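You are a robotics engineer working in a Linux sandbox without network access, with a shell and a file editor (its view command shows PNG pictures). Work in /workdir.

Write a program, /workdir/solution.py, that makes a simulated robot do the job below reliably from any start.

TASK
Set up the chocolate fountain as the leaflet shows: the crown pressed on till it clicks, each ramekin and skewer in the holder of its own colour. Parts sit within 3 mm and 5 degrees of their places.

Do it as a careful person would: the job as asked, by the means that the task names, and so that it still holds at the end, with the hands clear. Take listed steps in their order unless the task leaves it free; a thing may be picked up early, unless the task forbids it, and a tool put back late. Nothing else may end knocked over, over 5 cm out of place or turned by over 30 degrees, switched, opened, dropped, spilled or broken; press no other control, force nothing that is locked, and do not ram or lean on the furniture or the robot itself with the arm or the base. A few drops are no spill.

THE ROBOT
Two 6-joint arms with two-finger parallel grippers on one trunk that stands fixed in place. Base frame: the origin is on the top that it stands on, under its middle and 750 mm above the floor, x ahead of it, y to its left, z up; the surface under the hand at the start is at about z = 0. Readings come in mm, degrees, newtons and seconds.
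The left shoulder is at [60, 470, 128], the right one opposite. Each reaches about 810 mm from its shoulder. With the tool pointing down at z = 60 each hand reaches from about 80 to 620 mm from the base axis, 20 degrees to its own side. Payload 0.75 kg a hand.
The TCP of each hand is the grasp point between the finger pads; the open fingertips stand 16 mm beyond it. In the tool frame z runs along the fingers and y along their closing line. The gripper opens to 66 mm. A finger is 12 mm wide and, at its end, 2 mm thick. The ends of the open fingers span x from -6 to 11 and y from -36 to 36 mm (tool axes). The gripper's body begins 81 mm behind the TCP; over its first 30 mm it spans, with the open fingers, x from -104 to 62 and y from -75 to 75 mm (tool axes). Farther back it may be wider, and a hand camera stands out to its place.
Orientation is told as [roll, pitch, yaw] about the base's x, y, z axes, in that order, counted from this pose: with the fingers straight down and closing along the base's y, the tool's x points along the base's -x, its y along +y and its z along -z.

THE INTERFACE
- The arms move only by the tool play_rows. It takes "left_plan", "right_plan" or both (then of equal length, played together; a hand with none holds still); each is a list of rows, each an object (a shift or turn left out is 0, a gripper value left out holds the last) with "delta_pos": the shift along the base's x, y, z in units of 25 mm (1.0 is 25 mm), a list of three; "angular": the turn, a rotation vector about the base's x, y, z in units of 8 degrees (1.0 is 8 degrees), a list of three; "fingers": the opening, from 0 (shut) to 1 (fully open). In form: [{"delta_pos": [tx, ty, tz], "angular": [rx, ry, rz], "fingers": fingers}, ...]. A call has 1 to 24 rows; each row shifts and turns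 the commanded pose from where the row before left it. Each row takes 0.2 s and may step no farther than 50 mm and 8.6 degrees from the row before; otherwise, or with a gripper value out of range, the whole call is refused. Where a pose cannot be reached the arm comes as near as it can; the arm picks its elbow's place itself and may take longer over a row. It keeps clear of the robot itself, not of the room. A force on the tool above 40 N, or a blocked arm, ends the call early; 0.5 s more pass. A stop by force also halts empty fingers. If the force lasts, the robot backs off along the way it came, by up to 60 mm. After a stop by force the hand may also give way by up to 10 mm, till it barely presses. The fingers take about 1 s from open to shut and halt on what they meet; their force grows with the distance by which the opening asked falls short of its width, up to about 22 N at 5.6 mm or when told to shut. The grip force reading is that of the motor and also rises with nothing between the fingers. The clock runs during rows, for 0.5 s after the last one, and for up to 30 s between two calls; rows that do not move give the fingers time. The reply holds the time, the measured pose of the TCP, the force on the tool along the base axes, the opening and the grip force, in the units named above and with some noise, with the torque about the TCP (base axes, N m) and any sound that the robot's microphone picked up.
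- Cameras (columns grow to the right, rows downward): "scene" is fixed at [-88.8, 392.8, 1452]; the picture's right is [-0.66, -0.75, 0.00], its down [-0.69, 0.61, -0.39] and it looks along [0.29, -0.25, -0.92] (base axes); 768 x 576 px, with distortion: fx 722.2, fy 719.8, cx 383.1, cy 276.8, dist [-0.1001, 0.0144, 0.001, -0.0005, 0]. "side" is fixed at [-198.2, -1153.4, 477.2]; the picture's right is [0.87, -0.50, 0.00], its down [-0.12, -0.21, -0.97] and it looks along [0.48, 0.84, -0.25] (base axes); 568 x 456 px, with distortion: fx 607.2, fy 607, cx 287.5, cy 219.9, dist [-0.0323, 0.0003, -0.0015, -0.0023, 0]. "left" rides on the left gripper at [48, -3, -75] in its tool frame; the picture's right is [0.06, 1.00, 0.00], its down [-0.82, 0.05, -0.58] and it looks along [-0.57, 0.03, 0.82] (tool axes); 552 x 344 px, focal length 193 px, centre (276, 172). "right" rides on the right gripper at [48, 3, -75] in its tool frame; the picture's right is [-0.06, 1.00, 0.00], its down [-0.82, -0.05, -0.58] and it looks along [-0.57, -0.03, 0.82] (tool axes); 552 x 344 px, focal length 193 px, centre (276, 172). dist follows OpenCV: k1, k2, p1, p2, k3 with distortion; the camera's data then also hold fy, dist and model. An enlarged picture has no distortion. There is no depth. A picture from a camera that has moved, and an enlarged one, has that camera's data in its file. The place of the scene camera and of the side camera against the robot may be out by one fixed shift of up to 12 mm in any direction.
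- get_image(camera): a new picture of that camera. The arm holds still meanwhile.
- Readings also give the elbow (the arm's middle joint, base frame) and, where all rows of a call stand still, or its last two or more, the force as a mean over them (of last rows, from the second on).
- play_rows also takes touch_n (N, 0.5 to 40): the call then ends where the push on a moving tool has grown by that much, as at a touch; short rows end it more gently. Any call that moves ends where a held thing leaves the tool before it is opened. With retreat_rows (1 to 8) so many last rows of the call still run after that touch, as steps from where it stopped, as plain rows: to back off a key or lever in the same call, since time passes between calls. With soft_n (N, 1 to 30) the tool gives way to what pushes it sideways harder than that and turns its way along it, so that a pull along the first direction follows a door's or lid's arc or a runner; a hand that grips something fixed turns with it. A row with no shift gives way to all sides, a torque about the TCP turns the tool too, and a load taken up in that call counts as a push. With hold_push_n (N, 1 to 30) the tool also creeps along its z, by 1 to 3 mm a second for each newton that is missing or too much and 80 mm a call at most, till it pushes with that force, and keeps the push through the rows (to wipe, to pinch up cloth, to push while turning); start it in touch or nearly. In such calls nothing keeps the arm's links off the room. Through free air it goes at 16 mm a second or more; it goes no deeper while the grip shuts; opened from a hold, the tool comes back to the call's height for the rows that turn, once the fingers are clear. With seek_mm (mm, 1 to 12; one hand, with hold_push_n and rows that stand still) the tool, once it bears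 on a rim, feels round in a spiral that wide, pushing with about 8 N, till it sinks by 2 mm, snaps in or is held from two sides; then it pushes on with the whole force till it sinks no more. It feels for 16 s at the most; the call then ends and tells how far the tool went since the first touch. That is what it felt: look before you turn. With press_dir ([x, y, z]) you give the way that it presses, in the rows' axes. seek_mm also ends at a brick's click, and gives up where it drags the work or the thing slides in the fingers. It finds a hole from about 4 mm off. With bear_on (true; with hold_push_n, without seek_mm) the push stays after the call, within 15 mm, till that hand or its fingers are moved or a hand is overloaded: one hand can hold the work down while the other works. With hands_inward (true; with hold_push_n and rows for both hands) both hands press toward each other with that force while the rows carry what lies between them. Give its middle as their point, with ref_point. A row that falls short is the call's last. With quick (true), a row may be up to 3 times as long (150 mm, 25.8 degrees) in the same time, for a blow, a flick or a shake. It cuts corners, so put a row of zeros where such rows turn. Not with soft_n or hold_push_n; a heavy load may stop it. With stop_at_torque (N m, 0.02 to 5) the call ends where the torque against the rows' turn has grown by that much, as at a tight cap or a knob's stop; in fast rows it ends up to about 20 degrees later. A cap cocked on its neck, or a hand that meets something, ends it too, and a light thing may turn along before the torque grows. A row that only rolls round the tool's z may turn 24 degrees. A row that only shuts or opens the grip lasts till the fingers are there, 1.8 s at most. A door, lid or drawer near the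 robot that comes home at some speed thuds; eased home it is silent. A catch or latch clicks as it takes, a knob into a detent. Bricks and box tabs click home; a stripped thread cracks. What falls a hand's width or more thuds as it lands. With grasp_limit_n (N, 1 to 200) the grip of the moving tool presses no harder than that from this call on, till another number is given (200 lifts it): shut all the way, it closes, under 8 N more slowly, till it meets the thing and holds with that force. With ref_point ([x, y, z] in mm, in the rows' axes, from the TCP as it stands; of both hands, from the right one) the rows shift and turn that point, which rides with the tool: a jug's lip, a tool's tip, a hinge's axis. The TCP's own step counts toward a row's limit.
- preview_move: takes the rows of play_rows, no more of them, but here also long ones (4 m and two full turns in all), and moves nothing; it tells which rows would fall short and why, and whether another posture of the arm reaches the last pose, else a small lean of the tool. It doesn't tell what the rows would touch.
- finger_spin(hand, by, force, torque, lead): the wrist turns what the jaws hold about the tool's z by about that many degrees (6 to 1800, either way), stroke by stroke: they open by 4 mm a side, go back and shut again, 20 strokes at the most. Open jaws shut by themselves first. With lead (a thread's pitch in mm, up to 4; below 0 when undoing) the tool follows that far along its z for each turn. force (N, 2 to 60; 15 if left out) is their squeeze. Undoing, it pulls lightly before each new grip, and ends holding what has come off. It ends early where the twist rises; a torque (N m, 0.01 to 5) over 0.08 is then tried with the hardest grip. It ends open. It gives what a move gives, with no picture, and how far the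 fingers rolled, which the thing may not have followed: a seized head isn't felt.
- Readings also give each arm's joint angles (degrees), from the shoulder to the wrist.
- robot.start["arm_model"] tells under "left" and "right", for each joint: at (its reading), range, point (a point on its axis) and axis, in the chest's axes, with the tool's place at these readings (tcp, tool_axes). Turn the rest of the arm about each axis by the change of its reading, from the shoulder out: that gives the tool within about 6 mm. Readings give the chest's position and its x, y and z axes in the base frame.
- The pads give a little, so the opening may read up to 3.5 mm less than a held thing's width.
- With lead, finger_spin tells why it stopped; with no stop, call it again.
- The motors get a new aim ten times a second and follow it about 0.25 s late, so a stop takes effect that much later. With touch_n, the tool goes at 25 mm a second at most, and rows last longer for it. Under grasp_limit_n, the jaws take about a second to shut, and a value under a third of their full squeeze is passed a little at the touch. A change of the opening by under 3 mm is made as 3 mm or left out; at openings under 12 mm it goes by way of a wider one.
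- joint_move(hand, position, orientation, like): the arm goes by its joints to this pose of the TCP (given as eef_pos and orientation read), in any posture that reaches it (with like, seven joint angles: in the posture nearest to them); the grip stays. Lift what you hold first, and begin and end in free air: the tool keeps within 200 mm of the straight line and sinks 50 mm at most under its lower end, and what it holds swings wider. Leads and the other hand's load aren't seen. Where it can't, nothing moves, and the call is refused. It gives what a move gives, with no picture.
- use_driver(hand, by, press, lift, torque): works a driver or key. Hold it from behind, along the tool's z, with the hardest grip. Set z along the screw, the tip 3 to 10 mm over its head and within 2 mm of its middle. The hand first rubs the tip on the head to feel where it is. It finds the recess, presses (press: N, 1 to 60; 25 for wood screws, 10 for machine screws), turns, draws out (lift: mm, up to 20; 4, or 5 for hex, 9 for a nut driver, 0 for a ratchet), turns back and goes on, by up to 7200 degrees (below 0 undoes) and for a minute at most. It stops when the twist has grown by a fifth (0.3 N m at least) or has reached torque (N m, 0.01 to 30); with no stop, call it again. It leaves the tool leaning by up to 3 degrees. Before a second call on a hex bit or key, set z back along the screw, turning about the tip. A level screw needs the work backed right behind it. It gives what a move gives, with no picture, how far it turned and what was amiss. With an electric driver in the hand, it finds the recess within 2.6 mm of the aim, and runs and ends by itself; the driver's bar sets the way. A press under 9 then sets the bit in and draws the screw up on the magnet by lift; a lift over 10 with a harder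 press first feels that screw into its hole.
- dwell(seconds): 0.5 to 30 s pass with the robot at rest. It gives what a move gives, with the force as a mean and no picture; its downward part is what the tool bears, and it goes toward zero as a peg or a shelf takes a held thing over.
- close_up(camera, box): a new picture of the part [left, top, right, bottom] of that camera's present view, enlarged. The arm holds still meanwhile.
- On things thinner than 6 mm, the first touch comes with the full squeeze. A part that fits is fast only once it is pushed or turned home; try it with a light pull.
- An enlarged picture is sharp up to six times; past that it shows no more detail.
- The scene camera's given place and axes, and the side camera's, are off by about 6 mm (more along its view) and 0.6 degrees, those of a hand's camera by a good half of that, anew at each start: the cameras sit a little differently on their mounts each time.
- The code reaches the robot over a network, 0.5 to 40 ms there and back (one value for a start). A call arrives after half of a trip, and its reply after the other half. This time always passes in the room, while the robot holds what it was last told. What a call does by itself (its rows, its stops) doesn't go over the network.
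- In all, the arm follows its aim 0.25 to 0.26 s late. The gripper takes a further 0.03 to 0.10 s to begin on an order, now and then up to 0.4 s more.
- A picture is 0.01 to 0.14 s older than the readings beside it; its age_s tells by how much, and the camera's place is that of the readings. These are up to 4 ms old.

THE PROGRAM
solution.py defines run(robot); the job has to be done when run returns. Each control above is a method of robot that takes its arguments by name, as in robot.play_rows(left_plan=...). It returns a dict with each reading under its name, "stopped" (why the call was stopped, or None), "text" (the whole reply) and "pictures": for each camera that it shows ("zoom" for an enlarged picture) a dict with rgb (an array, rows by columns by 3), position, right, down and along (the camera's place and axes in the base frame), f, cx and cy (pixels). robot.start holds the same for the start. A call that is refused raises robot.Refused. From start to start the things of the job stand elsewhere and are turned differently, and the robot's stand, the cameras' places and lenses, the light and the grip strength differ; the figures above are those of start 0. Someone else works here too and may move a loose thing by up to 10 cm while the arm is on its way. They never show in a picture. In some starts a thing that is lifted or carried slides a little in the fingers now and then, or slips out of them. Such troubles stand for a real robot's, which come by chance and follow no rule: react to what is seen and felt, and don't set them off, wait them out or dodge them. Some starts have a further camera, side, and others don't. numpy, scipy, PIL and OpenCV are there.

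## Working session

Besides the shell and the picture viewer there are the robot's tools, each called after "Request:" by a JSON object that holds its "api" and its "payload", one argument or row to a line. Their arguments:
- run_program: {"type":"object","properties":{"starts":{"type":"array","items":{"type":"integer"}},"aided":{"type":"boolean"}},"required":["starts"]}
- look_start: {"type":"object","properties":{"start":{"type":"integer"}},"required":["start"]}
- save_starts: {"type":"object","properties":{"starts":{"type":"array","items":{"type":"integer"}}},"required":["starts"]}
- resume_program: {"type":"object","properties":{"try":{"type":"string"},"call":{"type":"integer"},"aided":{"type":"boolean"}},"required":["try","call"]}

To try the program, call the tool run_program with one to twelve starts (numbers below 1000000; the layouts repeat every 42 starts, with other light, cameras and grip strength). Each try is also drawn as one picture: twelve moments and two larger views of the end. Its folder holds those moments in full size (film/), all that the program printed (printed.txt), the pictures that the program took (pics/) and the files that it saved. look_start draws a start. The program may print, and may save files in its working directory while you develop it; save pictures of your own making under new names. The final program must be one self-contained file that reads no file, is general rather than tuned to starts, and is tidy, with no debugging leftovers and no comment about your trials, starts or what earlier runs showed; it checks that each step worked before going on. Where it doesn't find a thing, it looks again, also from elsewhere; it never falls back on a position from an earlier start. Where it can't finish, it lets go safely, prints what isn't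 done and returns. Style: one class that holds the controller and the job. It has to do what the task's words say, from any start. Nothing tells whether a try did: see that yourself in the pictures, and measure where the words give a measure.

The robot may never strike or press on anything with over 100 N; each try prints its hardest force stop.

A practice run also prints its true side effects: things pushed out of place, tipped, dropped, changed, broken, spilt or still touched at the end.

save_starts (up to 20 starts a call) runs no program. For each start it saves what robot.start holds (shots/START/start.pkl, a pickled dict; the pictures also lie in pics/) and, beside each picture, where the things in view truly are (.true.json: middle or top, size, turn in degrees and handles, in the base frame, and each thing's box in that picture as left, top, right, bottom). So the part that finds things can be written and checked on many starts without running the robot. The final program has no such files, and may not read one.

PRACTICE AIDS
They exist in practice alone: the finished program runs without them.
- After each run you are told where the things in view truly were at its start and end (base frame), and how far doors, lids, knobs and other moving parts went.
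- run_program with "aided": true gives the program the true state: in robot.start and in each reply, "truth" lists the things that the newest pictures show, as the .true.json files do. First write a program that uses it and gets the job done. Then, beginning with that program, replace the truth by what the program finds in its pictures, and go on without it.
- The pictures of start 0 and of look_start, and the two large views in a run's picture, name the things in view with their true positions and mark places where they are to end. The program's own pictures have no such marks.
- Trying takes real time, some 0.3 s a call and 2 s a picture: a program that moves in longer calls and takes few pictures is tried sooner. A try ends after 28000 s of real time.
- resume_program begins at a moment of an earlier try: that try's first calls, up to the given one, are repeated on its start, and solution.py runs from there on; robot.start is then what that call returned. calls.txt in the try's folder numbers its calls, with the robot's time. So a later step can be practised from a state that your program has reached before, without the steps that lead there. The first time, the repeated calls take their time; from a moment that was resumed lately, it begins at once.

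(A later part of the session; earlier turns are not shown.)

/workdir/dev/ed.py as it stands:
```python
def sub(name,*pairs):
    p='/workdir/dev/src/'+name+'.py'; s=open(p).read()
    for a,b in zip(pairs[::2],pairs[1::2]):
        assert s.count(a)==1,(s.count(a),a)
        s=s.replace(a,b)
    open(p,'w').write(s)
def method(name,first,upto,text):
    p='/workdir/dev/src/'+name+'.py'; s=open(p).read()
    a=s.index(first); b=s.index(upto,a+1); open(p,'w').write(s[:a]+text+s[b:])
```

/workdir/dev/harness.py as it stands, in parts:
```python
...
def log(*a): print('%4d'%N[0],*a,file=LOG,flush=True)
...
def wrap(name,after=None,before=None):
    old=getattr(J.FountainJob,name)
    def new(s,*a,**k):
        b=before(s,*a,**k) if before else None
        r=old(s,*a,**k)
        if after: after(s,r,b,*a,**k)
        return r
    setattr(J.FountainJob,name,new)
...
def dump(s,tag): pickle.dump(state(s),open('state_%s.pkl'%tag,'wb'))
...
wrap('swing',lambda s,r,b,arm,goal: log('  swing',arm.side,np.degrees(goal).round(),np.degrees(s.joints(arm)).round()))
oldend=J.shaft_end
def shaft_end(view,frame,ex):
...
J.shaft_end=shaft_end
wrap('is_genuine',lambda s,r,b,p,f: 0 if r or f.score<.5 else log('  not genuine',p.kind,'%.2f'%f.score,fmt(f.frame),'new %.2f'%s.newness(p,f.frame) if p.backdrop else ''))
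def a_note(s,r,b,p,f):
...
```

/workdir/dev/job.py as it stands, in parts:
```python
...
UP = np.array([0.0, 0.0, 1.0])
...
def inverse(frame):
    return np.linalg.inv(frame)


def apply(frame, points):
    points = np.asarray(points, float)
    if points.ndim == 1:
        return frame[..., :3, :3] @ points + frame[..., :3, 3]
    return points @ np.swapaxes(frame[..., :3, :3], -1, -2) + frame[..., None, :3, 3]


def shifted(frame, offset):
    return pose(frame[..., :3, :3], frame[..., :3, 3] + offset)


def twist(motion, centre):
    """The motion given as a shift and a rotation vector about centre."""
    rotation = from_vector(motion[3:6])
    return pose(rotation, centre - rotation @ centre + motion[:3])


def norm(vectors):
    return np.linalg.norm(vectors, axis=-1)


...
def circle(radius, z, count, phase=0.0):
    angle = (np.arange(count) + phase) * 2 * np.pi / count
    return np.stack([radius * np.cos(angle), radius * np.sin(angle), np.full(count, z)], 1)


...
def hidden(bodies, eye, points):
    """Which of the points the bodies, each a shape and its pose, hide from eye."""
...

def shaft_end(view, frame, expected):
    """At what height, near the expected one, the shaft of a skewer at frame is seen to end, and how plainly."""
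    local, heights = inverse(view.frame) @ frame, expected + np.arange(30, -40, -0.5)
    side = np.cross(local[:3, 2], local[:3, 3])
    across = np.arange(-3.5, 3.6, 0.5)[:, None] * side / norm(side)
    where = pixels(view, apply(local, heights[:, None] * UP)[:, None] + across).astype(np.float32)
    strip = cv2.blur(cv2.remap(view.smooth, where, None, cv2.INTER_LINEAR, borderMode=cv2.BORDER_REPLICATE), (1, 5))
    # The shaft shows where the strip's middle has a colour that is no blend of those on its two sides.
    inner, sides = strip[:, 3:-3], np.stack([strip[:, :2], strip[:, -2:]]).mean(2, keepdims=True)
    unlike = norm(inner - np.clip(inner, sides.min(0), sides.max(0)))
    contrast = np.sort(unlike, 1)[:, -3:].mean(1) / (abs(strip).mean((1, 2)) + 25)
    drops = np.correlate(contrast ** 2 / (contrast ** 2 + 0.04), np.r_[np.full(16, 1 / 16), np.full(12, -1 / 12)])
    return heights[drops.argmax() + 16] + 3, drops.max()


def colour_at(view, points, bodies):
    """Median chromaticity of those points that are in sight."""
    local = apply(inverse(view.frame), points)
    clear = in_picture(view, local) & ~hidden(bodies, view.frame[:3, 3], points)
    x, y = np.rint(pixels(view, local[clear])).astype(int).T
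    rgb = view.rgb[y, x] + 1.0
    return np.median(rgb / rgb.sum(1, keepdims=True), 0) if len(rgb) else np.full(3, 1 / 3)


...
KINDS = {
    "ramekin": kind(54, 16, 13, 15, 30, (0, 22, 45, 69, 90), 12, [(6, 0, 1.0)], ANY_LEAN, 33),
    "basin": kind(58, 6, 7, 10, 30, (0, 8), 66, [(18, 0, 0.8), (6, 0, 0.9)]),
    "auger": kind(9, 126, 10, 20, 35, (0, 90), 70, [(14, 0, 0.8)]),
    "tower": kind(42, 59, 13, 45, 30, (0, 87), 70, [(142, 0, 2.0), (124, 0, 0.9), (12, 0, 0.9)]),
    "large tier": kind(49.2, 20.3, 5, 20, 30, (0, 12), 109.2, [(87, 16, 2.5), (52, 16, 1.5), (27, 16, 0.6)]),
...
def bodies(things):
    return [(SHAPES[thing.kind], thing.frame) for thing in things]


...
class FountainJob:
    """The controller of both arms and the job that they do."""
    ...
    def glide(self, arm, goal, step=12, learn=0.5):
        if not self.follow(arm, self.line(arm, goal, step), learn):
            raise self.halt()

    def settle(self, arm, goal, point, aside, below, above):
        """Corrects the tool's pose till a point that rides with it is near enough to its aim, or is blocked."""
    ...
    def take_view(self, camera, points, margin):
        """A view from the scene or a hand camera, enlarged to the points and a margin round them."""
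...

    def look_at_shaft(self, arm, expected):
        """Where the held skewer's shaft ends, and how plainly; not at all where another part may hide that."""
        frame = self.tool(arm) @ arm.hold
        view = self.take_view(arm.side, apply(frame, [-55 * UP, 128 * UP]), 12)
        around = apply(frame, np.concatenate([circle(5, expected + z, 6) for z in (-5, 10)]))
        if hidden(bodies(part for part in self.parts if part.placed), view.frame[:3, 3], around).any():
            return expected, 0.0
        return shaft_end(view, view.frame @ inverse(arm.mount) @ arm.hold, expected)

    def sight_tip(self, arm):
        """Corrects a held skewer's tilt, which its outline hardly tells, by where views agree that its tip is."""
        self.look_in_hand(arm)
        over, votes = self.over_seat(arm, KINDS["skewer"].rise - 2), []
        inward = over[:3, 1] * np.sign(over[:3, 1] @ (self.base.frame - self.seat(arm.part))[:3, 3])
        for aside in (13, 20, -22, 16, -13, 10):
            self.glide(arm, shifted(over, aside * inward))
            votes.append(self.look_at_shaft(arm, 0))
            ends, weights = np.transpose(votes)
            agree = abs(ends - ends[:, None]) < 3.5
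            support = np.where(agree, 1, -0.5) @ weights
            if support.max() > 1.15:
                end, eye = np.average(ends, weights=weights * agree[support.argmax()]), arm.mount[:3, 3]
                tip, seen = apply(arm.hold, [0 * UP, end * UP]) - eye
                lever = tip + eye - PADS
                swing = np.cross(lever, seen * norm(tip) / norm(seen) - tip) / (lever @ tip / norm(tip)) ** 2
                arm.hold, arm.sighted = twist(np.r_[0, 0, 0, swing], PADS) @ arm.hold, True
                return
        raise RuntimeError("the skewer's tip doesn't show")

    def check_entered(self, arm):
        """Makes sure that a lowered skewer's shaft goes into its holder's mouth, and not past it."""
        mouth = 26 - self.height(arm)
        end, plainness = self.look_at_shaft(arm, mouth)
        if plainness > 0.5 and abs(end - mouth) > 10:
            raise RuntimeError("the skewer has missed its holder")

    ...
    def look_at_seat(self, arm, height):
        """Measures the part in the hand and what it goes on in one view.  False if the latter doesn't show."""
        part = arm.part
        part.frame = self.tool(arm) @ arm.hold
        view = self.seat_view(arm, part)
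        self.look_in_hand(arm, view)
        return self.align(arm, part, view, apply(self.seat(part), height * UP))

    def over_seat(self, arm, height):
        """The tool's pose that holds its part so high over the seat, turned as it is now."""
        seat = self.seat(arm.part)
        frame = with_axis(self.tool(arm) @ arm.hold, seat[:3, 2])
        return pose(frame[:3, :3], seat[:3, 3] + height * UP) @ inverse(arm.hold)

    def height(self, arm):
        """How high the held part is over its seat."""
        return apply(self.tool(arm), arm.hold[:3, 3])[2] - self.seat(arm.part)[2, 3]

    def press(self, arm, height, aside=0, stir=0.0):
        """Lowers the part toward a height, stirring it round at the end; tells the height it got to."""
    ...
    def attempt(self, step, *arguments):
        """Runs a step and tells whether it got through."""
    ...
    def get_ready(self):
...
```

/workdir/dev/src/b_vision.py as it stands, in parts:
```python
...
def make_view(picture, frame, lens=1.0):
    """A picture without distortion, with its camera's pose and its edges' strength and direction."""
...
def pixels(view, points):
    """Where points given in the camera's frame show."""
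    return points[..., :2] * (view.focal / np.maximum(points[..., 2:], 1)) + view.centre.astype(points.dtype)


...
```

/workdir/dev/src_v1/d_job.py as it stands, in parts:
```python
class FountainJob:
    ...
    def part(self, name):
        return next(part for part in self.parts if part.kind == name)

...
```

View /workdir/dev/m.png

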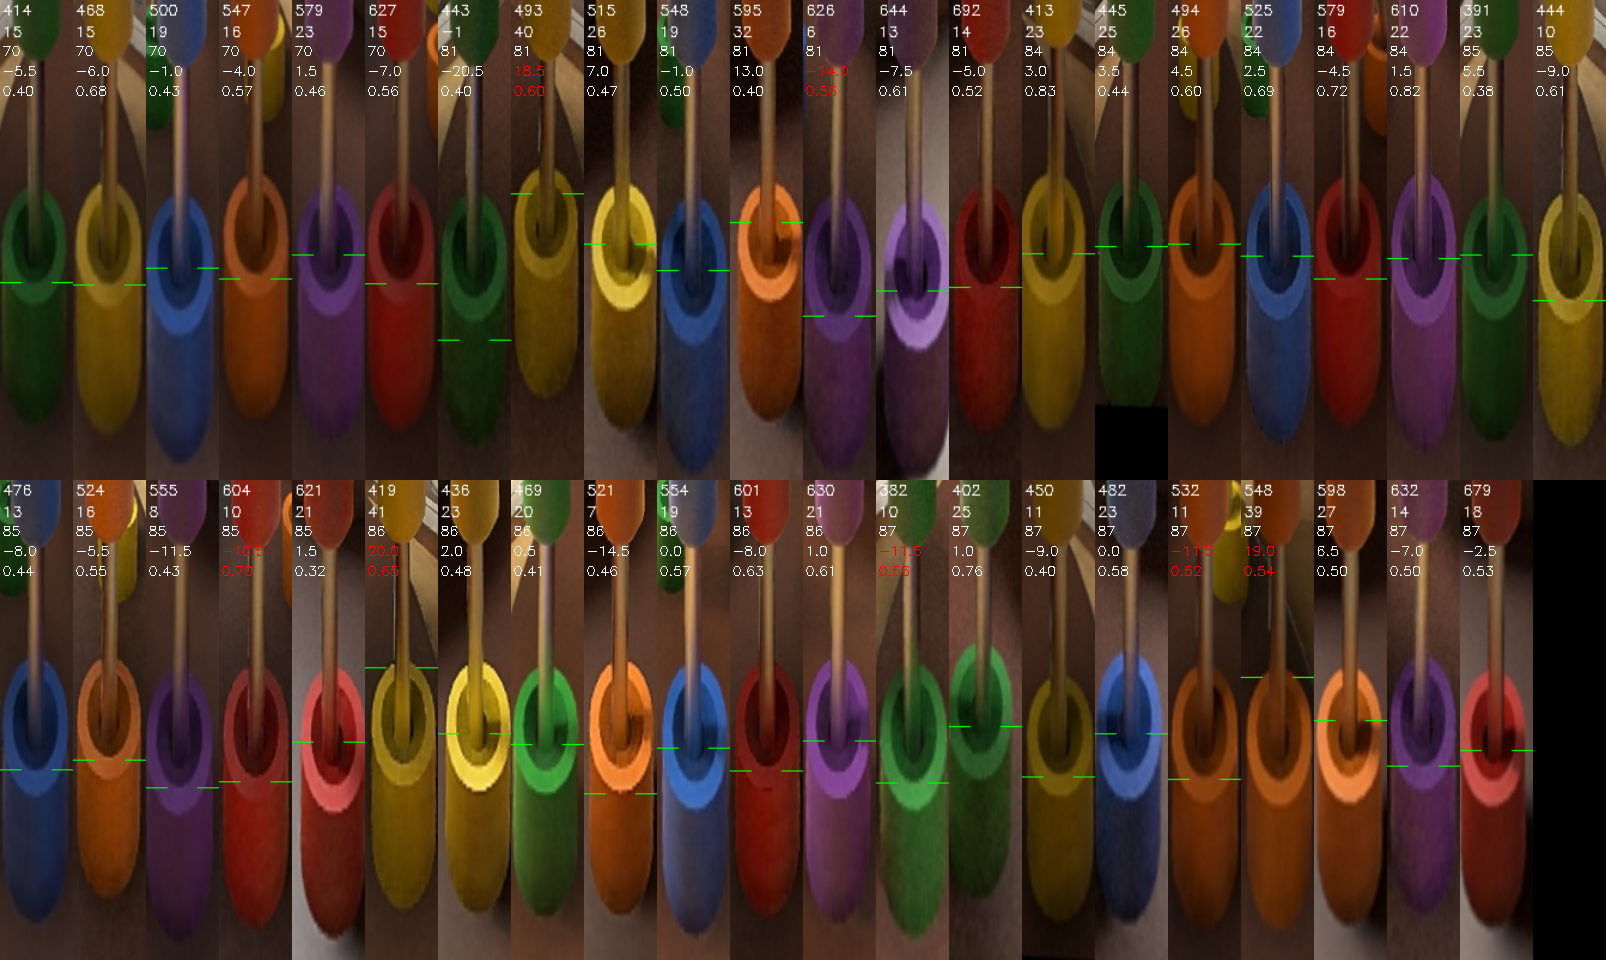

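```bash
cd /workdir/dev; cat src/c_kinds.py; grep -n "PADS\|\"tube\"\|\"skewer\"\|holder" src/a_geometry.py | head -30; cat wrapper.py; cat ed.py mk.sh
```

```text
# ---------------------------------------------------------------- the job

def kind(width, low, depth, lean, lift, rests=(), seat=None, gates=(), leans=range(-90, 91, 5), high=None):
    """How a kind of part is held, found and fitted.

    width: across the place where it is gripped; low: height on it of the fingers' lowest corner;
    depth: how far the fingertips reach past its axis; lean: the tool's best angle to that axis;
    lift: how far it is raised to come free; rests: tilts in which it may lie about;
    seat: height of its foot over the base's;
    gates: for each narrow place on the way down, the height over the seat at which it is met,
    the height on the part that meets it, and how nearly it has to be hit;
    leans: the angles that will do; high: what low is for a part that is taken upside down.
    """
    return Record(width=width, low=low, depth=depth, lean=lean, lift=lift, rests=rests, seat=seat, gates=gates,
                  rise=gates[0][0] + 22 if gates else 0, leans=leans, high=high)


ANY_LEAN = range(-150, 151, 5)
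KINDS = {
    "ramekin": kind(54, 16, 13, 15, 30, (0, 22, 45, 69, 90), 12, [(6, 0, 1.0)], ANY_LEAN, 33),
    "basin": kind(58, 6, 7, 10, 30, (0, 8), 66, [(18, 0, 0.8), (6, 0, 0.9)]),
    "auger": kind(9, 126, 10, 20, 35, (0, 90), 70, [(14, 0, 0.8)]),
    "tower": kind(42, 59, 13, 45, 30, (0, 87), 70, [(142, 0, 2.0), (124, 0, 0.9), (12, 0, 0.9)]),
    "large tier": kind(49.2, 20.3, 5, 20, 30, (0, 12), 109.2, [(87, 16, 2.5), (52, 16, 1.5), (27, 16, 0.6)]),
    "medium tier": kind(43.2, 17.3, 5, 20, 30, (0, 13), 140, [(59, 13, 2.5), (47, 13, 1.5), (24, 13, 0.6)]),
    "small tier": kind(37.2, 15.3, 5, 20, 30, (0, 15), 167, [(34, 11, 2.5), (22, 11, 0.6)]),
    "crown": kind(50.6, 10, 9, 20, 30, (0, 25, 46, 68, 88), 191, [(21, 0, 2.5), (9, 0, 0.6)], ANY_LEAN, 24.5),
    "skewer": kind(12, 105, 13, 17, 44, (0, 88), 12, [(30, 0, 1.2)], range(5, 31, 5)),
}
# Grips by which a skewer is passed from hand to hand.
BY_THE_NECK = kind(12, 82, 9, 85, 44, leans=(-90, -85, -80, -75, 75, 80, 85, 90))
BY_THE_END = kind(12, 110, 9, 60, 44)
ORDER = tuple(KINDS)
ON_THE_TOWER = ORDER[4:8]
# Holders on the base: their places, and radius and height of a circle that shows their colour.
HOLDERS = {"ramekin": (RINGS, 25.8, 18.1), "skewer": (TUBES, 6.6, 42.1)}
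BOARD_TOP = 12.0
# Corners of the board and the table, from the middle of the skewers' rack; x of the table's edge behind the mast.
BOARD = (np.array([-277.0, -143.0]), np.array([33.0, 702.0]))
TABLE = (np.array([-520.0, -320.0]), np.array([130.0, 870.0]))
NEAR_EDGE = -45
WORKSPACE = [np.array([x, y, BOARD_TOP]) for x in (20, 260, 500) for y in (-440, -200, 40, 280, 500)]
CELL = 127
# Room that the hand leaves to other things: as a rule, and where a part can't be got at otherwise.
GAPS = (2.5, -1, -4)
# Aims for the tries at a narrow place, in mm away from the shoulder and across.  They favour the near
# side, since the wrist drives a part outward once that catches on a rim.
NUDGES = np.array([(-1, 0, 0), (-2, 0, 0), (-1.5, 1.5, 0), (-1.5, -1.5, 0), (-3, 0, 0), (1, 0, 0)])
# Shares of a shape's edges that a fit must find: where it is expected, where it is sought, to end a search.
FOUND, LIKELY, CERTAIN = 0.42, 0.5, 0.7
# Views of the base for calibrating: bearing, lean and roll of the tool, aim past its middle, least distance.
LOOKOUTS = [(0, 5, 0, 0, 300), (-35, 20, 0, 0, 300), (-20, 30, 70, 0, 300), (0, 40, 110, 0, 280),
            (0, 25, 30, 0, 280), (15, -10, 0, 0, 280), (40, 20, 0, 0, 300), (20, 30, -70, 0, 300),
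            (0, 40, -110, 0, 280), (0, 25, 0, 110, 220), (20, 15, 0, 70, 180), (0, 5, 0, 60, 180)]


def among(thing, things):
    return any(thing is other for other in things)


def missing(parts):
    """One of each kind of the parts whose place isn't known."""
    return {part.kind: part for part in parts if part.frame is None}


def bodies(things):
    return [(SHAPES[thing.kind], thing.frame) for thing in things]


def middle(name, frame):
    return apply(frame, SHAPES[name][0].middle)


def outline(part):
    return apply(part.frame, surface_points(part.kind))


def colour_of(fit):
    """The colour of a fitted skewer's handle, or of a ramekin's rim, wall or bottom, whichever is on top."""
    if fit.kind == "ramekin":
        radius, height = (25.9, 35.1) if fit.frame[2, 2] > 0.6 else (27.1, 24) if fit.frame[2, 2] > -0.6 else (15, -0.1)
        points = apply(fit.frame, circle(radius, height, 60))
        points = points[np.argsort(points[:, 2])[40:]]
    else:
        points = apply(fit.frame, np.r_[circle(5.6, 126.8, 16), circle(3, 128.1, 16), circle(6.1, 105, 16)])
    return colour_at(fit.view, points, [(SHAPES[fit.kind], fit.frame)])


111:PADS = np.array([3.0, 0.0, 8.0])
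194:    "tube": [(7.8, 12, 1, 1), (7.8, 42, 1, 0), (5.4, 42, .7, 0), (2.4, 39, 1, 0), (2.4, 12, 0, 0)],
222:    "skewer": [(0, 0, 0, 1), (1.9, 3.2, 0, 1), (1.9, 78.8, 0, 1), (6, 81.3, .7, 1), (6, 126, 0, 1),
240:SHAPES["base"] = [solid("plate")] + [solid("ring", at) for at in RINGS] + [solid("tube", at) for at in TUBES]
242:SHAPES["full rack"] = [solid(name, at) for at in SOCKETS for name in ("socket", "skewer")]
import os; os.environ['OPENBLAS_NUM_THREADS']='1'
import sys; sys.path.insert(0,'/workdir/dev')
from harness import run
def sub(name,*pairs):
    p='/workdir/dev/src/'+name+'.py'; s=open(p).read()
    for a,b in zip(pairs[::2],pairs[1::2]):
        assert s.count(a)==1,(s.count(a),a)
        s=s.replace(a,b)
    open(p,'w').write(s)
def method(name,first,upto,text):
    p='/workdir/dev/src/'+name+'.py'; s=open(p).read()
    a=s.index(first); b=s.index(upto,a+1); open(p,'w').write(s[:a]+text+s[b:])
#!/bin/sh
cd /workdir/dev; cat src/a_geometry.py src/b_vision.py src/c_kinds.py src/d_job.py > job.py; python -c "import job"
```

```bash
cd /workdir/dev; cat > e24.py <<'E'
"""Practice: lowers each skewer in front of and behind its tube on purpose, and saves those views."""
import pickle, numpy as np, harness as H, job as J
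DATA=[]
def grab(s,arm,label):
    frame=s.tool(arm)@arm.hold
    view=s.take_view(arm.side,J.apply(frame,[-55*J.UP,128*J.UP]),12)
    DATA.append(dict(label=label,n=H.N[0],rgb=view.rgb,focal=view.focal,centre=view.centre,frame=view.frame,skewer=view.frame@J.inverse(arm.mount)@arm.hold,
        seat=s.seat(arm.part),base=s.base.frame,mount=arm.mount,holder=arm.part.holder,height=s.height(arm)))
    pickle.dump(DATA,open('miss.pkl','wb'))
old=J.FountainJob.sight_tip
def sight(s,arm):
    old(s,arm)
    s.glide(arm,s.over_seat(arm,46)); s.look_at_seat(arm,30)
    tool=s.tool(arm); d=(J.apply(tool,arm.hold[:3,3])-(tool@arm.mount)[:3,3])*(1,1,0); d/=J.norm(d)
    for sign,label in((1,'behind'),(-1,'front')):
        a=sign*11.3*d
        s.glide(arm,J.shifted(s.over_seat(arm,42),a)); s.settle(arm,J.shifted(s.over_seat(arm,35),a),arm.hold[:3,3],1,2.5,4)
        if s.press(arm,20,a)<25: s.press(arm,4,a); grab(s,arm,label)
        s.glide(arm,J.shifted(s.tool(arm),(46-s.height(arm))*J.UP))
    arm.sighted=False; old(s,arm)
J.FountainJob.sight_tip=sight
J.FountainJob.check_entered=lambda s,arm: grab(s,arm,'in')
def body(robot):
    j=J.FountainJob(robot); j.get_ready()
    for p in j.parts:
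        if p.kind in('basin','skewer'):
            for _ in range(3):
                p.tries+=1
                if not p.placed and not j.attempt(j.install,p): j.attempt(j.recover,p)
def run(robot): H.run(robot,body)
E
cat > ../solution.py <<'E'
import os; os.environ['OPENBLAS_NUM_THREADS']='1'
import sys; sys.path.insert(0,'/workdir/dev')
from e24 import run
E
python -c "import e24"
```

```text
(no output)
```

Request:
{"api": "run_program", "payload": {
  "starts": [70,81,86,87]
}}

```text
start 70: the program ran to its end; ended at 566 s after 472 calls; force stops 0; side effects: none; picture: runs/029_start70/film.png
truly, at the start (base frame, mm): fountain base middle [347.0, 71.0, 54.0], turned -90.0 degrees; fountain basin middle [406.0, 308.0, 32.0], turned -90.0 degrees; auger middle [447.0, 443.0, 95.0], turned -90.0 degrees; fountain tower middle [338.0, -136.0, 77.0], turned 93.0 degrees; large tier middle [246.0, 495.0, 25.0], turned -136.0 degrees; medium tier middle [216.0, 327.0, 25.0], turned -106.0 degrees; small tier middle [360.0, -217.0, 24.0], turned -90.0 degrees; strawberry ramekin middle [268.0, -124.0, 34.0], turned -90.0 degrees; sponge ramekin middle [273.0, -258.0, 34.0], turned 133.0 degrees; marshmallow ramekin middle [266.0, -396.0, 27.0], turned 9.0 degrees; dipping skewer middle [455.0, -144.0, 88.0], turned -90.0 degrees; dipping skewer middle [452.0, -302.0, 88.0], turned -90.0 degrees; dipping skewer middle [452.0, -224.0, 88.0], turned -90.0 degrees; dipping skewer middle [455.0, -108.0, 88.0], turned -90.0 degrees; dipping skewer middle [456.0, -262.0, 88.0], turned -90.0 degrees; dipping skewer middle [455.0, -186.0, 88.0], turned -90.0 degrees
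truly, at the end (base frame, mm): fountain base middle [347.0, 71.0, 54.0], turned -90.0 degrees; fountain basin middle [347.0, 72.0, 98.0], turned -119.0 degrees; auger middle [447.0, 443.0, 95.0], turned -90.0 degrees; fountain tower middle [338.0, -136.0, 77.0], turned 93.0 degrees; large tier middle [245.0, 495.0, 25.0], turned -135.0 degrees; medium tier middle [216.0, 327.0, 25.0], turned -106.0 degrees; small tier middle [360.0, -217.0, 24.0], turned -90.0 degrees; strawberry ramekin middle [268.0, -124.0, 34.0], turned -90.0 degrees; sponge ramekin middle [273.0, -258.0, 34.0], turned 133.0 degrees; marshmallow ramekin middle [266.0, -396.0, 27.0], turned 9.0 degrees; dipping skewer middle [355.0, 188.0, 88.0], turned -8.0 degrees; dipping skewer middle [400.0, 178.0, 88.0], turned 21.0 degrees; dipping skewer middle [431.0, 156.0, 88.0], turned 28.0 degrees; dipping skewer middle [432.0, -14.0, 88.0], turned -120.0 degrees; dipping skewer middle [395.0, -40.0, 88.0], turned -70.0 degrees; dipping skewer middle [354.0, -51.0, 88.0], turned -60.0 degrees

start 81: the program ran to its end; ended at 551 s after 468 calls; force stops 0; side effects: none; picture: runs/029_start81/film.png
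truly, at the start (base frame, mm): fountain base middle [347.0, 71.0, 54.0], turned -90.0 degrees; fountain basin middle [406.0, 308.0, 32.0], turned -90.0 degrees; auger middle [447.0, 443.0, 95.0], turned -90.0 degrees; fountain tower middle [370.0, -110.0, 77.0], turned 167.0 degrees; large tier middle [231.0, 467.0, 25.0], turned 49.0 degrees; medium tier middle [191.0, 280.0, 24.0], turned -179.0 degrees; small tier middle [360.0, -217.0, 24.0], turned -90.0 degrees; strawberry ramekin middle [177.0, -243.0, 28.0], turned 33.0 degrees; sponge ramekin middle [250.0, -150.0, 34.0], turned 52.0 degrees; marshmallow ramekin middle [246.0, -388.0, 27.0], turned 0.0 degrees; dipping skewer middle [455.0, -144.0, 88.0], turned -90.0 degrees; dipping skewer middle [452.0, -302.0, 88.0], turned -90.0 degrees; dipping skewer middle [452.0, -224.0, 88.0], turned -90.0 degrees; dipping skewer middle [455.0, -108.0, 88.0], turned -90.0 degrees; dipping skewer middle [456.0, -262.0, 88.0], turned -90.0 degrees; dipping skewer middle [455.0, -186.0, 88.0], turned -90.0 degrees
truly, at the end (base frame, mm): fountain base middle [347.0, 71.0, 54.0], turned -90.0 degrees; fountain basin middle [347.0, 72.0, 98.0], turned -118.0 degrees; auger middle [447.0, 443.0, 95.0], turned -90.0 degrees; fountain tower middle [370.0, -110.0, 77.0], turned 167.0 degrees; large tier middle [230.0, 467.0, 25.0], turned 48.0 degrees; medium tier middle [190.0, 280.0, 24.0], turned -179.0 degrees; small tier middle [360.0, -217.0, 24.0], turned -90.0 degrees; strawberry ramekin middle [176.0, -243.0, 28.0], turned 33.0 degrees; sponge ramekin middle [250.0, -150.0, 34.0], turned 52.0 degrees; marshmallow ramekin middle [246.0, -388.0, 27.0], turned 0.0 degrees; dipping skewer middle [355.0,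 188.0, 88.0], turned 9.0 degrees; dipping skewer middle [397.0, 181.0, 88.0], turned 21.0 degrees; dipping skewer middle [433.0, 154.0, 88.0], turned 28.0 degrees; dipping skewer middle [431.0, -15.0, 88.0], turned -121.0 degrees; dipping skewer middle [398.0, -40.0, 88.0], turned -70.0 degrees; dipping skewer middle [356.0, -49.0, 88.0], turned -71.0 degrees

start 86: the program ran to its end; ended at 569 s after 479 calls; force stops 0; side effects: none; picture: runs/029_start86/film.png
truly, at the start (base frame, mm): fountain base middle [347.0, 71.0, 54.0], turned -90.0 degrees; fountain basin middle [406.0, 308.0, 32.0], turned -90.0 degrees; auger middle [447.0, 443.0, 95.0], turned -90.0 degrees; fountain tower middle [313.0, -135.0, 77.0], turned -124.0 degrees; large tier middle [287.0, 480.0, 27.0], turned -126.0 degrees; medium tier middle [266.0, 295.0, 25.0], turned -99.0 degrees; small tier middle [356.0, -252.0, 24.0], turned 92.0 degrees; strawberry ramekin middle [161.0, -205.0, 27.0], turned -120.0 degrees; sponge ramekin middle [268.0, -212.0, 34.0], turned -90.0 degrees; marshmallow ramekin middle [204.0, -294.0, 34.0], turned 154.0 degrees; dipping skewer middle [455.0, -144.0, 88.0], turned -90.0 degrees; dipping skewer middle [452.0, -302.0, 88.0], turned -90.0 degrees; dipping skewer middle [452.0, -224.0, 88.0], turned -90.0 degrees; dipping skewer middle [455.0, -108.0, 88.0], turned -90.0 degrees; dipping skewer middle [456.0, -262.0, 88.0], turned -90.0 degrees; dipping skewer middle [455.0, -186.0, 88.0], turned -90.0 degrees
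truly, at the end (base frame, mm): fountain base middle [347.0, 71.0, 54.0], turned -90.0 degrees; fountain basin middle [346.0, 71.0, 98.0], turned -120.0 degrees; auger middle [447.0, 443.0, 95.0], turned -90.0 degrees; fountain tower middle [313.0, -135.0, 77.0], turned -124.0 degrees; large tier middle [287.0, 480.0, 27.0], turned -126.0 degrees; medium tier middle [266.0, 295.0, 25.0], turned -99.0 degrees; small tier middle [356.0, -252.0, 24.0], turned 92.0 degrees; strawberry ramekin middle [161.0, -205.0, 27.0], turned -120.0 degrees; sponge ramekin middle [268.0, -212.0, 34.0], turned -90.0 degrees; marshmallow ramekin middle [204.0, -294.0, 34.0], turned 154.0 degrees; dipping skewer middle [358.0, 190.0, 88.0], turned -41.0 degrees; dipping skewer middle [400.0, 179.0, 88.0], turned 28.0 degrees; dipping skewer middle [433.0, 158.0, 88.0], turned 29.0 degrees; dipping skewer middle [432.0, -14.0, 88.0], turned -120.0 degrees; dipping skewer middle [398.0, -40.0, 88.0], turned -69.0 degrees; dipping skewer middle [355.0, -46.0, 88.0], turned -58.0 degrees

start 87: the program ran to its end; ended at 546 s after 470 calls; force stops 0; side effects: none; picture: runs/029_start87/film.png
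truly, at the start (base frame, mm): fountain base middle [397.0, -29.0, 54.0], turned -90.0 degrees; fountain basin middle [456.0, 208.0, 32.0], turned -90.0 degrees; auger middle [497.0, 343.0, 95.0], turned -90.0 degrees; fountain tower middle [419.0, -217.0, 77.0], turned 108.0 degrees; large tier middle [313.0, 405.0, 24.0], turned 136.0 degrees; medium tier middle [305.0, 183.0, 25.0], turned -90.0 degrees; small tier middle [410.0, -317.0, 24.0], turned -90.0 degrees; strawberry ramekin middle [337.0, -226.0, 34.0], turned 120.0 degrees; sponge ramekin middle [309.0, -398.0, 34.0], turned 79.0 degrees; marshmallow ramekin middle [247.0, -237.0, 34.0], turned -86.0 degrees; dipping skewer middle [505.0, -243.0, 88.0], turned -90.0 degrees; dipping skewer middle [502.0, -402.0, 88.0], turned -90.0 degrees; dipping skewer middle [502.0, -324.0, 88.0], turned -90.0 degrees; dipping skewer middle [505.0, -208.0, 88.0], turned -90.0 degrees; dipping skewer middle [506.0, -361.0, 88.0], turned -90.0 degrees; dipping skewer middle [505.0, -286.0, 88.0], turned -90.0 degrees
truly, at the end (base frame, mm): fountain base middle [397.0, -29.0, 54.0], turned -90.0 degrees; fountain basin middle [397.0, -29.0, 98.0], turned -119.0 degrees; auger middle [497.0, 343.0, 95.0], turned -90.0 degrees; fountain tower middle [419.0, -217.0, 77.0], turned 108.0 degrees; large tier middle [313.0, 405.0, 24.0], turned 136.0 degrees; medium tier middle [305.0, 183.0, 25.0], turned -90.0 degrees; small tier middle [410.0, -317.0, 24.0], turned -90.0 degrees; strawberry ramekin middle [337.0, -226.0, 34.0], turned 120.0 degrees; sponge ramekin middle [309.0, -398.0, 34.0], turned 79.0 degrees; marshmallow ramekin middle [247.0, -237.0, 34.0], turned -86.0 degrees; dipping skewer middle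 [408.0, 92.0, 88.0], turned -10.0 degrees; dipping skewer middle [448.0, 83.0, 88.0], turned 32.0 degrees; dipping skewer middle [481.0, 55.0, 88.0], turned 32.0 degrees; dipping skewer middle [484.0, -109.0, 88.0], turned -132.0 degrees; dipping skewer middle [446.0, -140.0, 88.0], turned -58.0 degrees; dipping skewer middle [404.0, -146.0, 88.0], turned -69.0 degrees
```

```bash
cd /workdir/dev; cp wrapper.py ../solution.py; cat > missdata.py <<'E'
import pickle,glob,re,cv2,numpy as np,job as J
def load():
    out=[]
    for d in sorted(glob.glob('/workdir/runs/029_*')):
        for r in pickle.load(open(d+'/miss.pkl','rb')):
            v=J.make_view(dict(rgb=r['rgb'],f=r['focal'],cx=r['centre'][0]+.5,cy=r['centre'][1]+.5),r['frame'])
            # the frame that the program would believe in: swung about the pads so that it passes through the mouth
            F=r['skewer']; tool=r['frame']@J.inverse(r['mount']); pads=J.apply(tool,J.PADS)
            if r['label']!='in':
                mouth=J.apply(r['seat'],30*J.UP); at=J.apply(F,(30-r['height'])*J.UP); y=tool[:3,1]
                a,b=at-pads,mouth-pads; ang=np.arctan2(np.cross(a,b)@y,a@b)
                F=J.twist(np.r_[0,0,0,ang*y],pads)@F
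            out.append(J.Record(view=v,frame=F,label=r['label'],height=r['height'],name='%s/%d'%(d[-2:],r['n']),seat=r['seat']))
    return out
def strip(r):
    v=r.view; F=J.inverse(v.frame)@r.frame; z=np.arange(70,-32,-.33); side=np.cross(F[:3,2],F[:3,3]); side/=J.norm(side)
    return cv2.remap(v.rgb,J.pixels(v,J.apply(F,z[:,None]*J.UP)[:,None]+np.arange(-9,9.1,.3)[:,None]*side).astype(np.float32),None,cv2.INTER_LINEAR)[...,::-1].copy()
if __name__=='__main__':
    D=load(); rows=[np.hstack([strip(r) for r in D if r.label==l]) for l in('in','behind','front')]
    w=max(r.shape[1] for r in rows); cv2.imwrite('m.png',np.vstack([np.pad(r,((0,0),(0,w-r.shape[1]),(0,0))) for r in rows])); print(len(D))
E
python missdata.py
```

```text
71
```

View /workdir/dev/m.png

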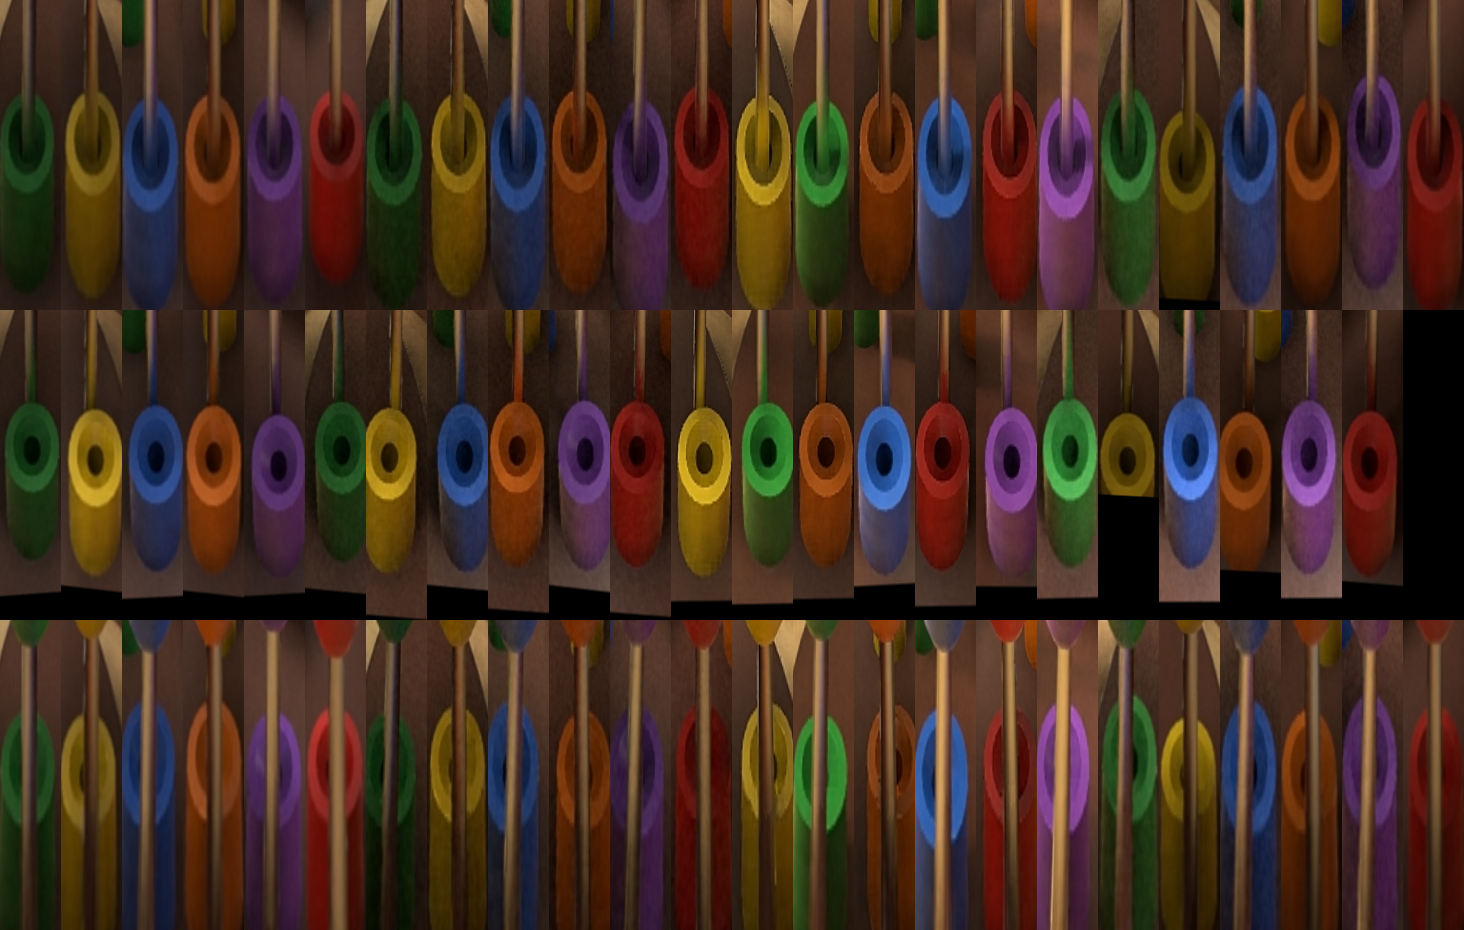

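```bash
cd /workdir/dev; cat > t46.py <<'E'
import numpy as np,cv2,job as J,missdata
from job import *
def strip_along(view, frame, heights, reach):
    local = inverse(view.frame) @ frame
    side = np.cross(local[:3, 2], local[:3, 3])
    across = np.arange(-reach, reach + 0.1, 0.5)[:, None] * side / norm(side)
    where = pixels(view, apply(local, heights[:, None] * UP)[:, None] + across).astype(np.float32)
    return cv2.blur(cv2.remap(view.smooth, where, None, cv2.INTER_LINEAR, borderMode=cv2.BORDER_REPLICATE), (1, 5))
def shaft_shows(strip):
    inner, sides = strip[:, 3:-3], np.stack([strip[:, :2], strip[:, -2:]]).mean(2, keepdims=True)
    unlike = norm(inner - np.clip(inner, sides.min(0), sides.max(0)))
    contrast = np.sort(unlike, 1)[:, -3:].mean(1) / (abs(strip).mean((1, 2)) + 25)
    return contrast ** 2 / (contrast ** 2 + 0.04)
D=missdata.load()
for l in('in','behind','front'):
    A=[];B=[]
    for r in D:
        if r.label!=l: continue
        mouth=30-r.height
        A.append(shaft_shows(strip_along(r.view,r.frame,mouth-np.arange(24,36,.5),3.5)).mean())
        g=cv2.blur(strip_along(r.view,r.frame,mouth-np.arange(-8,20,.5),7).mean(2),(3,3))
        c=g[12:-12,7:-7]; n=np.minimum.reduce([g[:-24,7:-7],g[24:,7:-7],g[12:-12,:-14],g[12:-12,14:]])
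        B.append(((n+2)/(c+2)).max())
    print(l,'wall',np.sort(A).round(2)); print(l,'hole',np.sort(B).round(2))
E
python t46.py
```

```text
in wall [0.   0.01 0.01 0.01 0.02 0.02 0.02 0.02 0.03 0.04 0.05 0.05 0.05 0.06
 0.06 0.09 0.11 0.13 0.13 0.14 0.14 0.14 0.24 0.27]
in hole [1.29 1.29 1.31 1.35 1.36 1.38 1.39 1.4  1.4  1.4  1.4  1.41 1.44 1.44
 1.45 1.49 1.49 1.5  1.5  1.65 1.77 1.78 1.78 1.84]
behind wall [0.   0.   0.   0.   0.01 0.01 0.02 0.02 0.02 0.02 0.03 0.03 0.03 0.04
 0.04 0.05 0.05 0.06 0.07 0.07 0.09 0.09 0.1 ]
behind hole [2.65 2.67 2.69 2.98 3.21 3.24 3.28 3.32 3.33 3.35 3.36 3.5  3.56 3.6
 3.63 3.7  3.86 3.9  4.27 4.27 4.29 4.55 4.81]
front wall [0.25 0.25 0.39 0.5  0.55 0.71 0.74 0.75 0.8  0.83 0.84 0.85 0.9  0.91
 0.91 0.92 0.92 0.92 0.93 0.95 0.95 0.96 0.97 0.97]
front hole [1.04 1.04 1.05 1.09 1.13 1.13 1.13 1.14 1.2  1.21 1.23 1.24 1.24 1.24
 1.26 1.3  1.3  1.32 1.47 1.61 1.67 1.67 1.78 2.52]
```

```bash
cd /workdir/dev; cat > /tmp/e.py <<'E'
import sys; sys.path.insert(0,'/workdir/dev')
from ed import *
method('b_vision','def shaft_end(','def colour_at(','''def strip_along(view, frame, heights, reach):
    """The picture along the axis of frame at those heights, and in half mm up to reach on each side of it."""
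    local = inverse(view.frame) @ frame
    side = np.cross(local[:3, 2], local[:3, 3])
    across = np.arange(-reach, reach + 0.1, 0.5)[:, None] * side / norm(side)
    where = pixels(view, apply(local, heights[:, None] * UP)[:, None] + across).astype(np.float32)
    return cv2.blur(cv2.remap(view.smooth, where, None, cv2.INTER_LINEAR, borderMode=cv2.BORDER_REPLICATE), (1, 5))


def shaft_shows(view, frame, heights):
    """How plainly a skewer's shaft shows at each height: by a colour that is no blend of those on its two sides."""
    strip = strip_along(view, frame, heights, 3.5)
    inner, sides = strip[:, 3:-3], np.stack([strip[:, :2], strip[:, -2:]]).mean(2, keepdims=True)
    unlike = norm(inner - np.clip(inner, sides.min(0), sides.max(0)))
    contrast = np.sort(unlike, 1)[:, -3:].mean(1) / (abs(strip).mean((1, 2)) + 25)
    return contrast ** 2 / (contrast ** 2 + 0.04)


def shaft_end(view, frame):
    """At what height the shaft of a skewer at frame is seen to end, and how plainly."""
    heights = np.arange(30, -40, -0.5)
    drops = np.correlate(shaft_shows(view, frame, heights), np.r_[np.full(16, 1 / 16), np.full(12, -1 / 12)])
    return heights[drops.argmax() + 16] + 3, drops.max()


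def misses_mouth(view, frame, mouth):
    """Whether a skewer that should enter a tube at that height leaves its dark bore empty, or covers its wall."""
    grey = cv2.blur(strip_along(view, frame, mouth - np.arange(-8, 20, 0.5), 7).mean(2), (3, 3)) + 2
    around = np.minimum.reduce([grey[:-24, 7:-7], grey[24:, 7:-7], grey[12:-12, :-14], grey[12:-12, 14:]])
    bore, wall = (around / grey[12:-12, 7:-7]).max(), shaft_shows(view, frame, mouth - np.arange(24, 36, 0.5)).mean()
    return bore > 2.4 or wall > 0.48


''')
method('d_job','    def look_at_shaft(','    def sight_tip(','''    def view_shaft(self, arm, height):
        """A view of the held skewer and its pose; None where another part may hide its shaft at that height."""
        frame = self.tool(arm) @ arm.hold
        view = self.take_view(arm.side, apply(frame, [-55 * UP, 128 * UP]), 12)
        around = apply(frame, np.concatenate([circle(5, height + z, 6) for z in (-5, 10)]))
        if not hidden(bodies(part for part in self.parts if part.placed), view.frame[:3, 3], around).any():
            return view, view.frame @ inverse(arm.mount) @ arm.hold

''')
sub('d_job','''            votes.append(self.look_at_shaft(arm, 0))
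''','''            seen = self.view_shaft(arm, 0)
            votes.append(shaft_end(*seen) if seen else (0, 0))
''','''                tip, seen = apply(arm.hold, [0 * UP, end * UP]) - eye
''','''                tip, ray = apply(arm.hold, [0 * UP, end * UP]) - eye
''','''np.cross(lever, seen * norm(tip) / norm(seen) - tip)''','''np.cross(lever, ray * norm(tip) / norm(ray) - tip)''',
'''        mouth = 26 - self.height(arm)
        end, plainness = self.look_at_shaft(arm, mouth)
        if plainness > 0.5 and abs(end - mouth) > 10:
''','''        mouth = KINDS["skewer"].gates[0][0] - self.height(arm)
        seen = self.view_shaft(arm, mouth)
        if seen and misses_mouth(*seen, mouth):
''')
s=open('/workdir/dev/harness.py').read()
a=s.index('oldend=J.shaft_end'); b=s.index("wrap('is_genuine'")
s=s[:a]+'''def strip(view,frame,e,text):
    F=J.inverse(view.frame)@frame; z=np.arange(90,-42,-.33); side=np.cross(F[:3,2],F[:3,3]); side/=J.norm(side)
    im=cv2.remap(view.rgb,J.pixels(view,J.apply(F,z[:,None]*J.UP)[:,None]+np.arange(-9,9.1,.3)[:,None]*side).astype(np.float32),None,cv2.INTER_LINEAR)[...,::-1].copy()
    k=int((93-e)/.33); im[k,:8]=im[k,-8:]=(0,255,0)
    cv2.putText(im,'%d'%N[0],(2,12),0,.4,(255,255,255)); cv2.putText(im,text,(2,30),0,.4,(255,255,255)); cv2.imwrite('fits/tip%04d.png'%N[0],im)
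oldend=J.shaft_end
def shaft_end(view,frame):
    r=oldend(view,frame); log('  tip','%.1f %.2f'%r); strip(view,frame,r[0],'%.0f'%r[0]); return r
J.shaft_end=shaft_end
oldmiss=J.misses_mouth
def misses_mouth(view,frame,mouth):
    r=oldmiss(view,frame,mouth); grey=cv2.blur(J.strip_along(view,frame,mouth-np.arange(-8,20,.5),7).mean(2),(3,3))+2
    around=np.minimum.reduce([grey[:-24,7:-7],grey[24:,7:-7],grey[12:-12,:-14],grey[12:-12,14:]])
    log('  mouth','%.2f %.2f'%((around/grey[12:-12,7:-7]).max(),J.shaft_shows(view,frame,mouth-np.arange(24,36,.5)).mean())); strip(view,frame,mouth,str(r)); return r
J.misses_mouth=misses_mouth
'''+s[b:]
open('/workdir/dev/harness.py','w').write(s)
E
python /tmp/e.py && ./mk.sh && python - <<'E'
import missdata, job as J, harness
D=missdata.load()
for l in('in','behind','front'): print(l,''.join('X' if harness.oldmiss(r.view,r.frame,30-r.height) else '.' for r in D if r.label==l))
E
cat ../solution.py; awk 'length>120' job.py
```

```text
in ........................
behind XXXXXXXXXXXXXXXXXXXXXXX
front XXXXXXXXXX.XXXXXX.XX.XXX
import os; os.environ['OPENBLAS_NUM_THREADS']='1'
import sys; sys.path.insert(0,'/workdir/dev')
from harness import run
```

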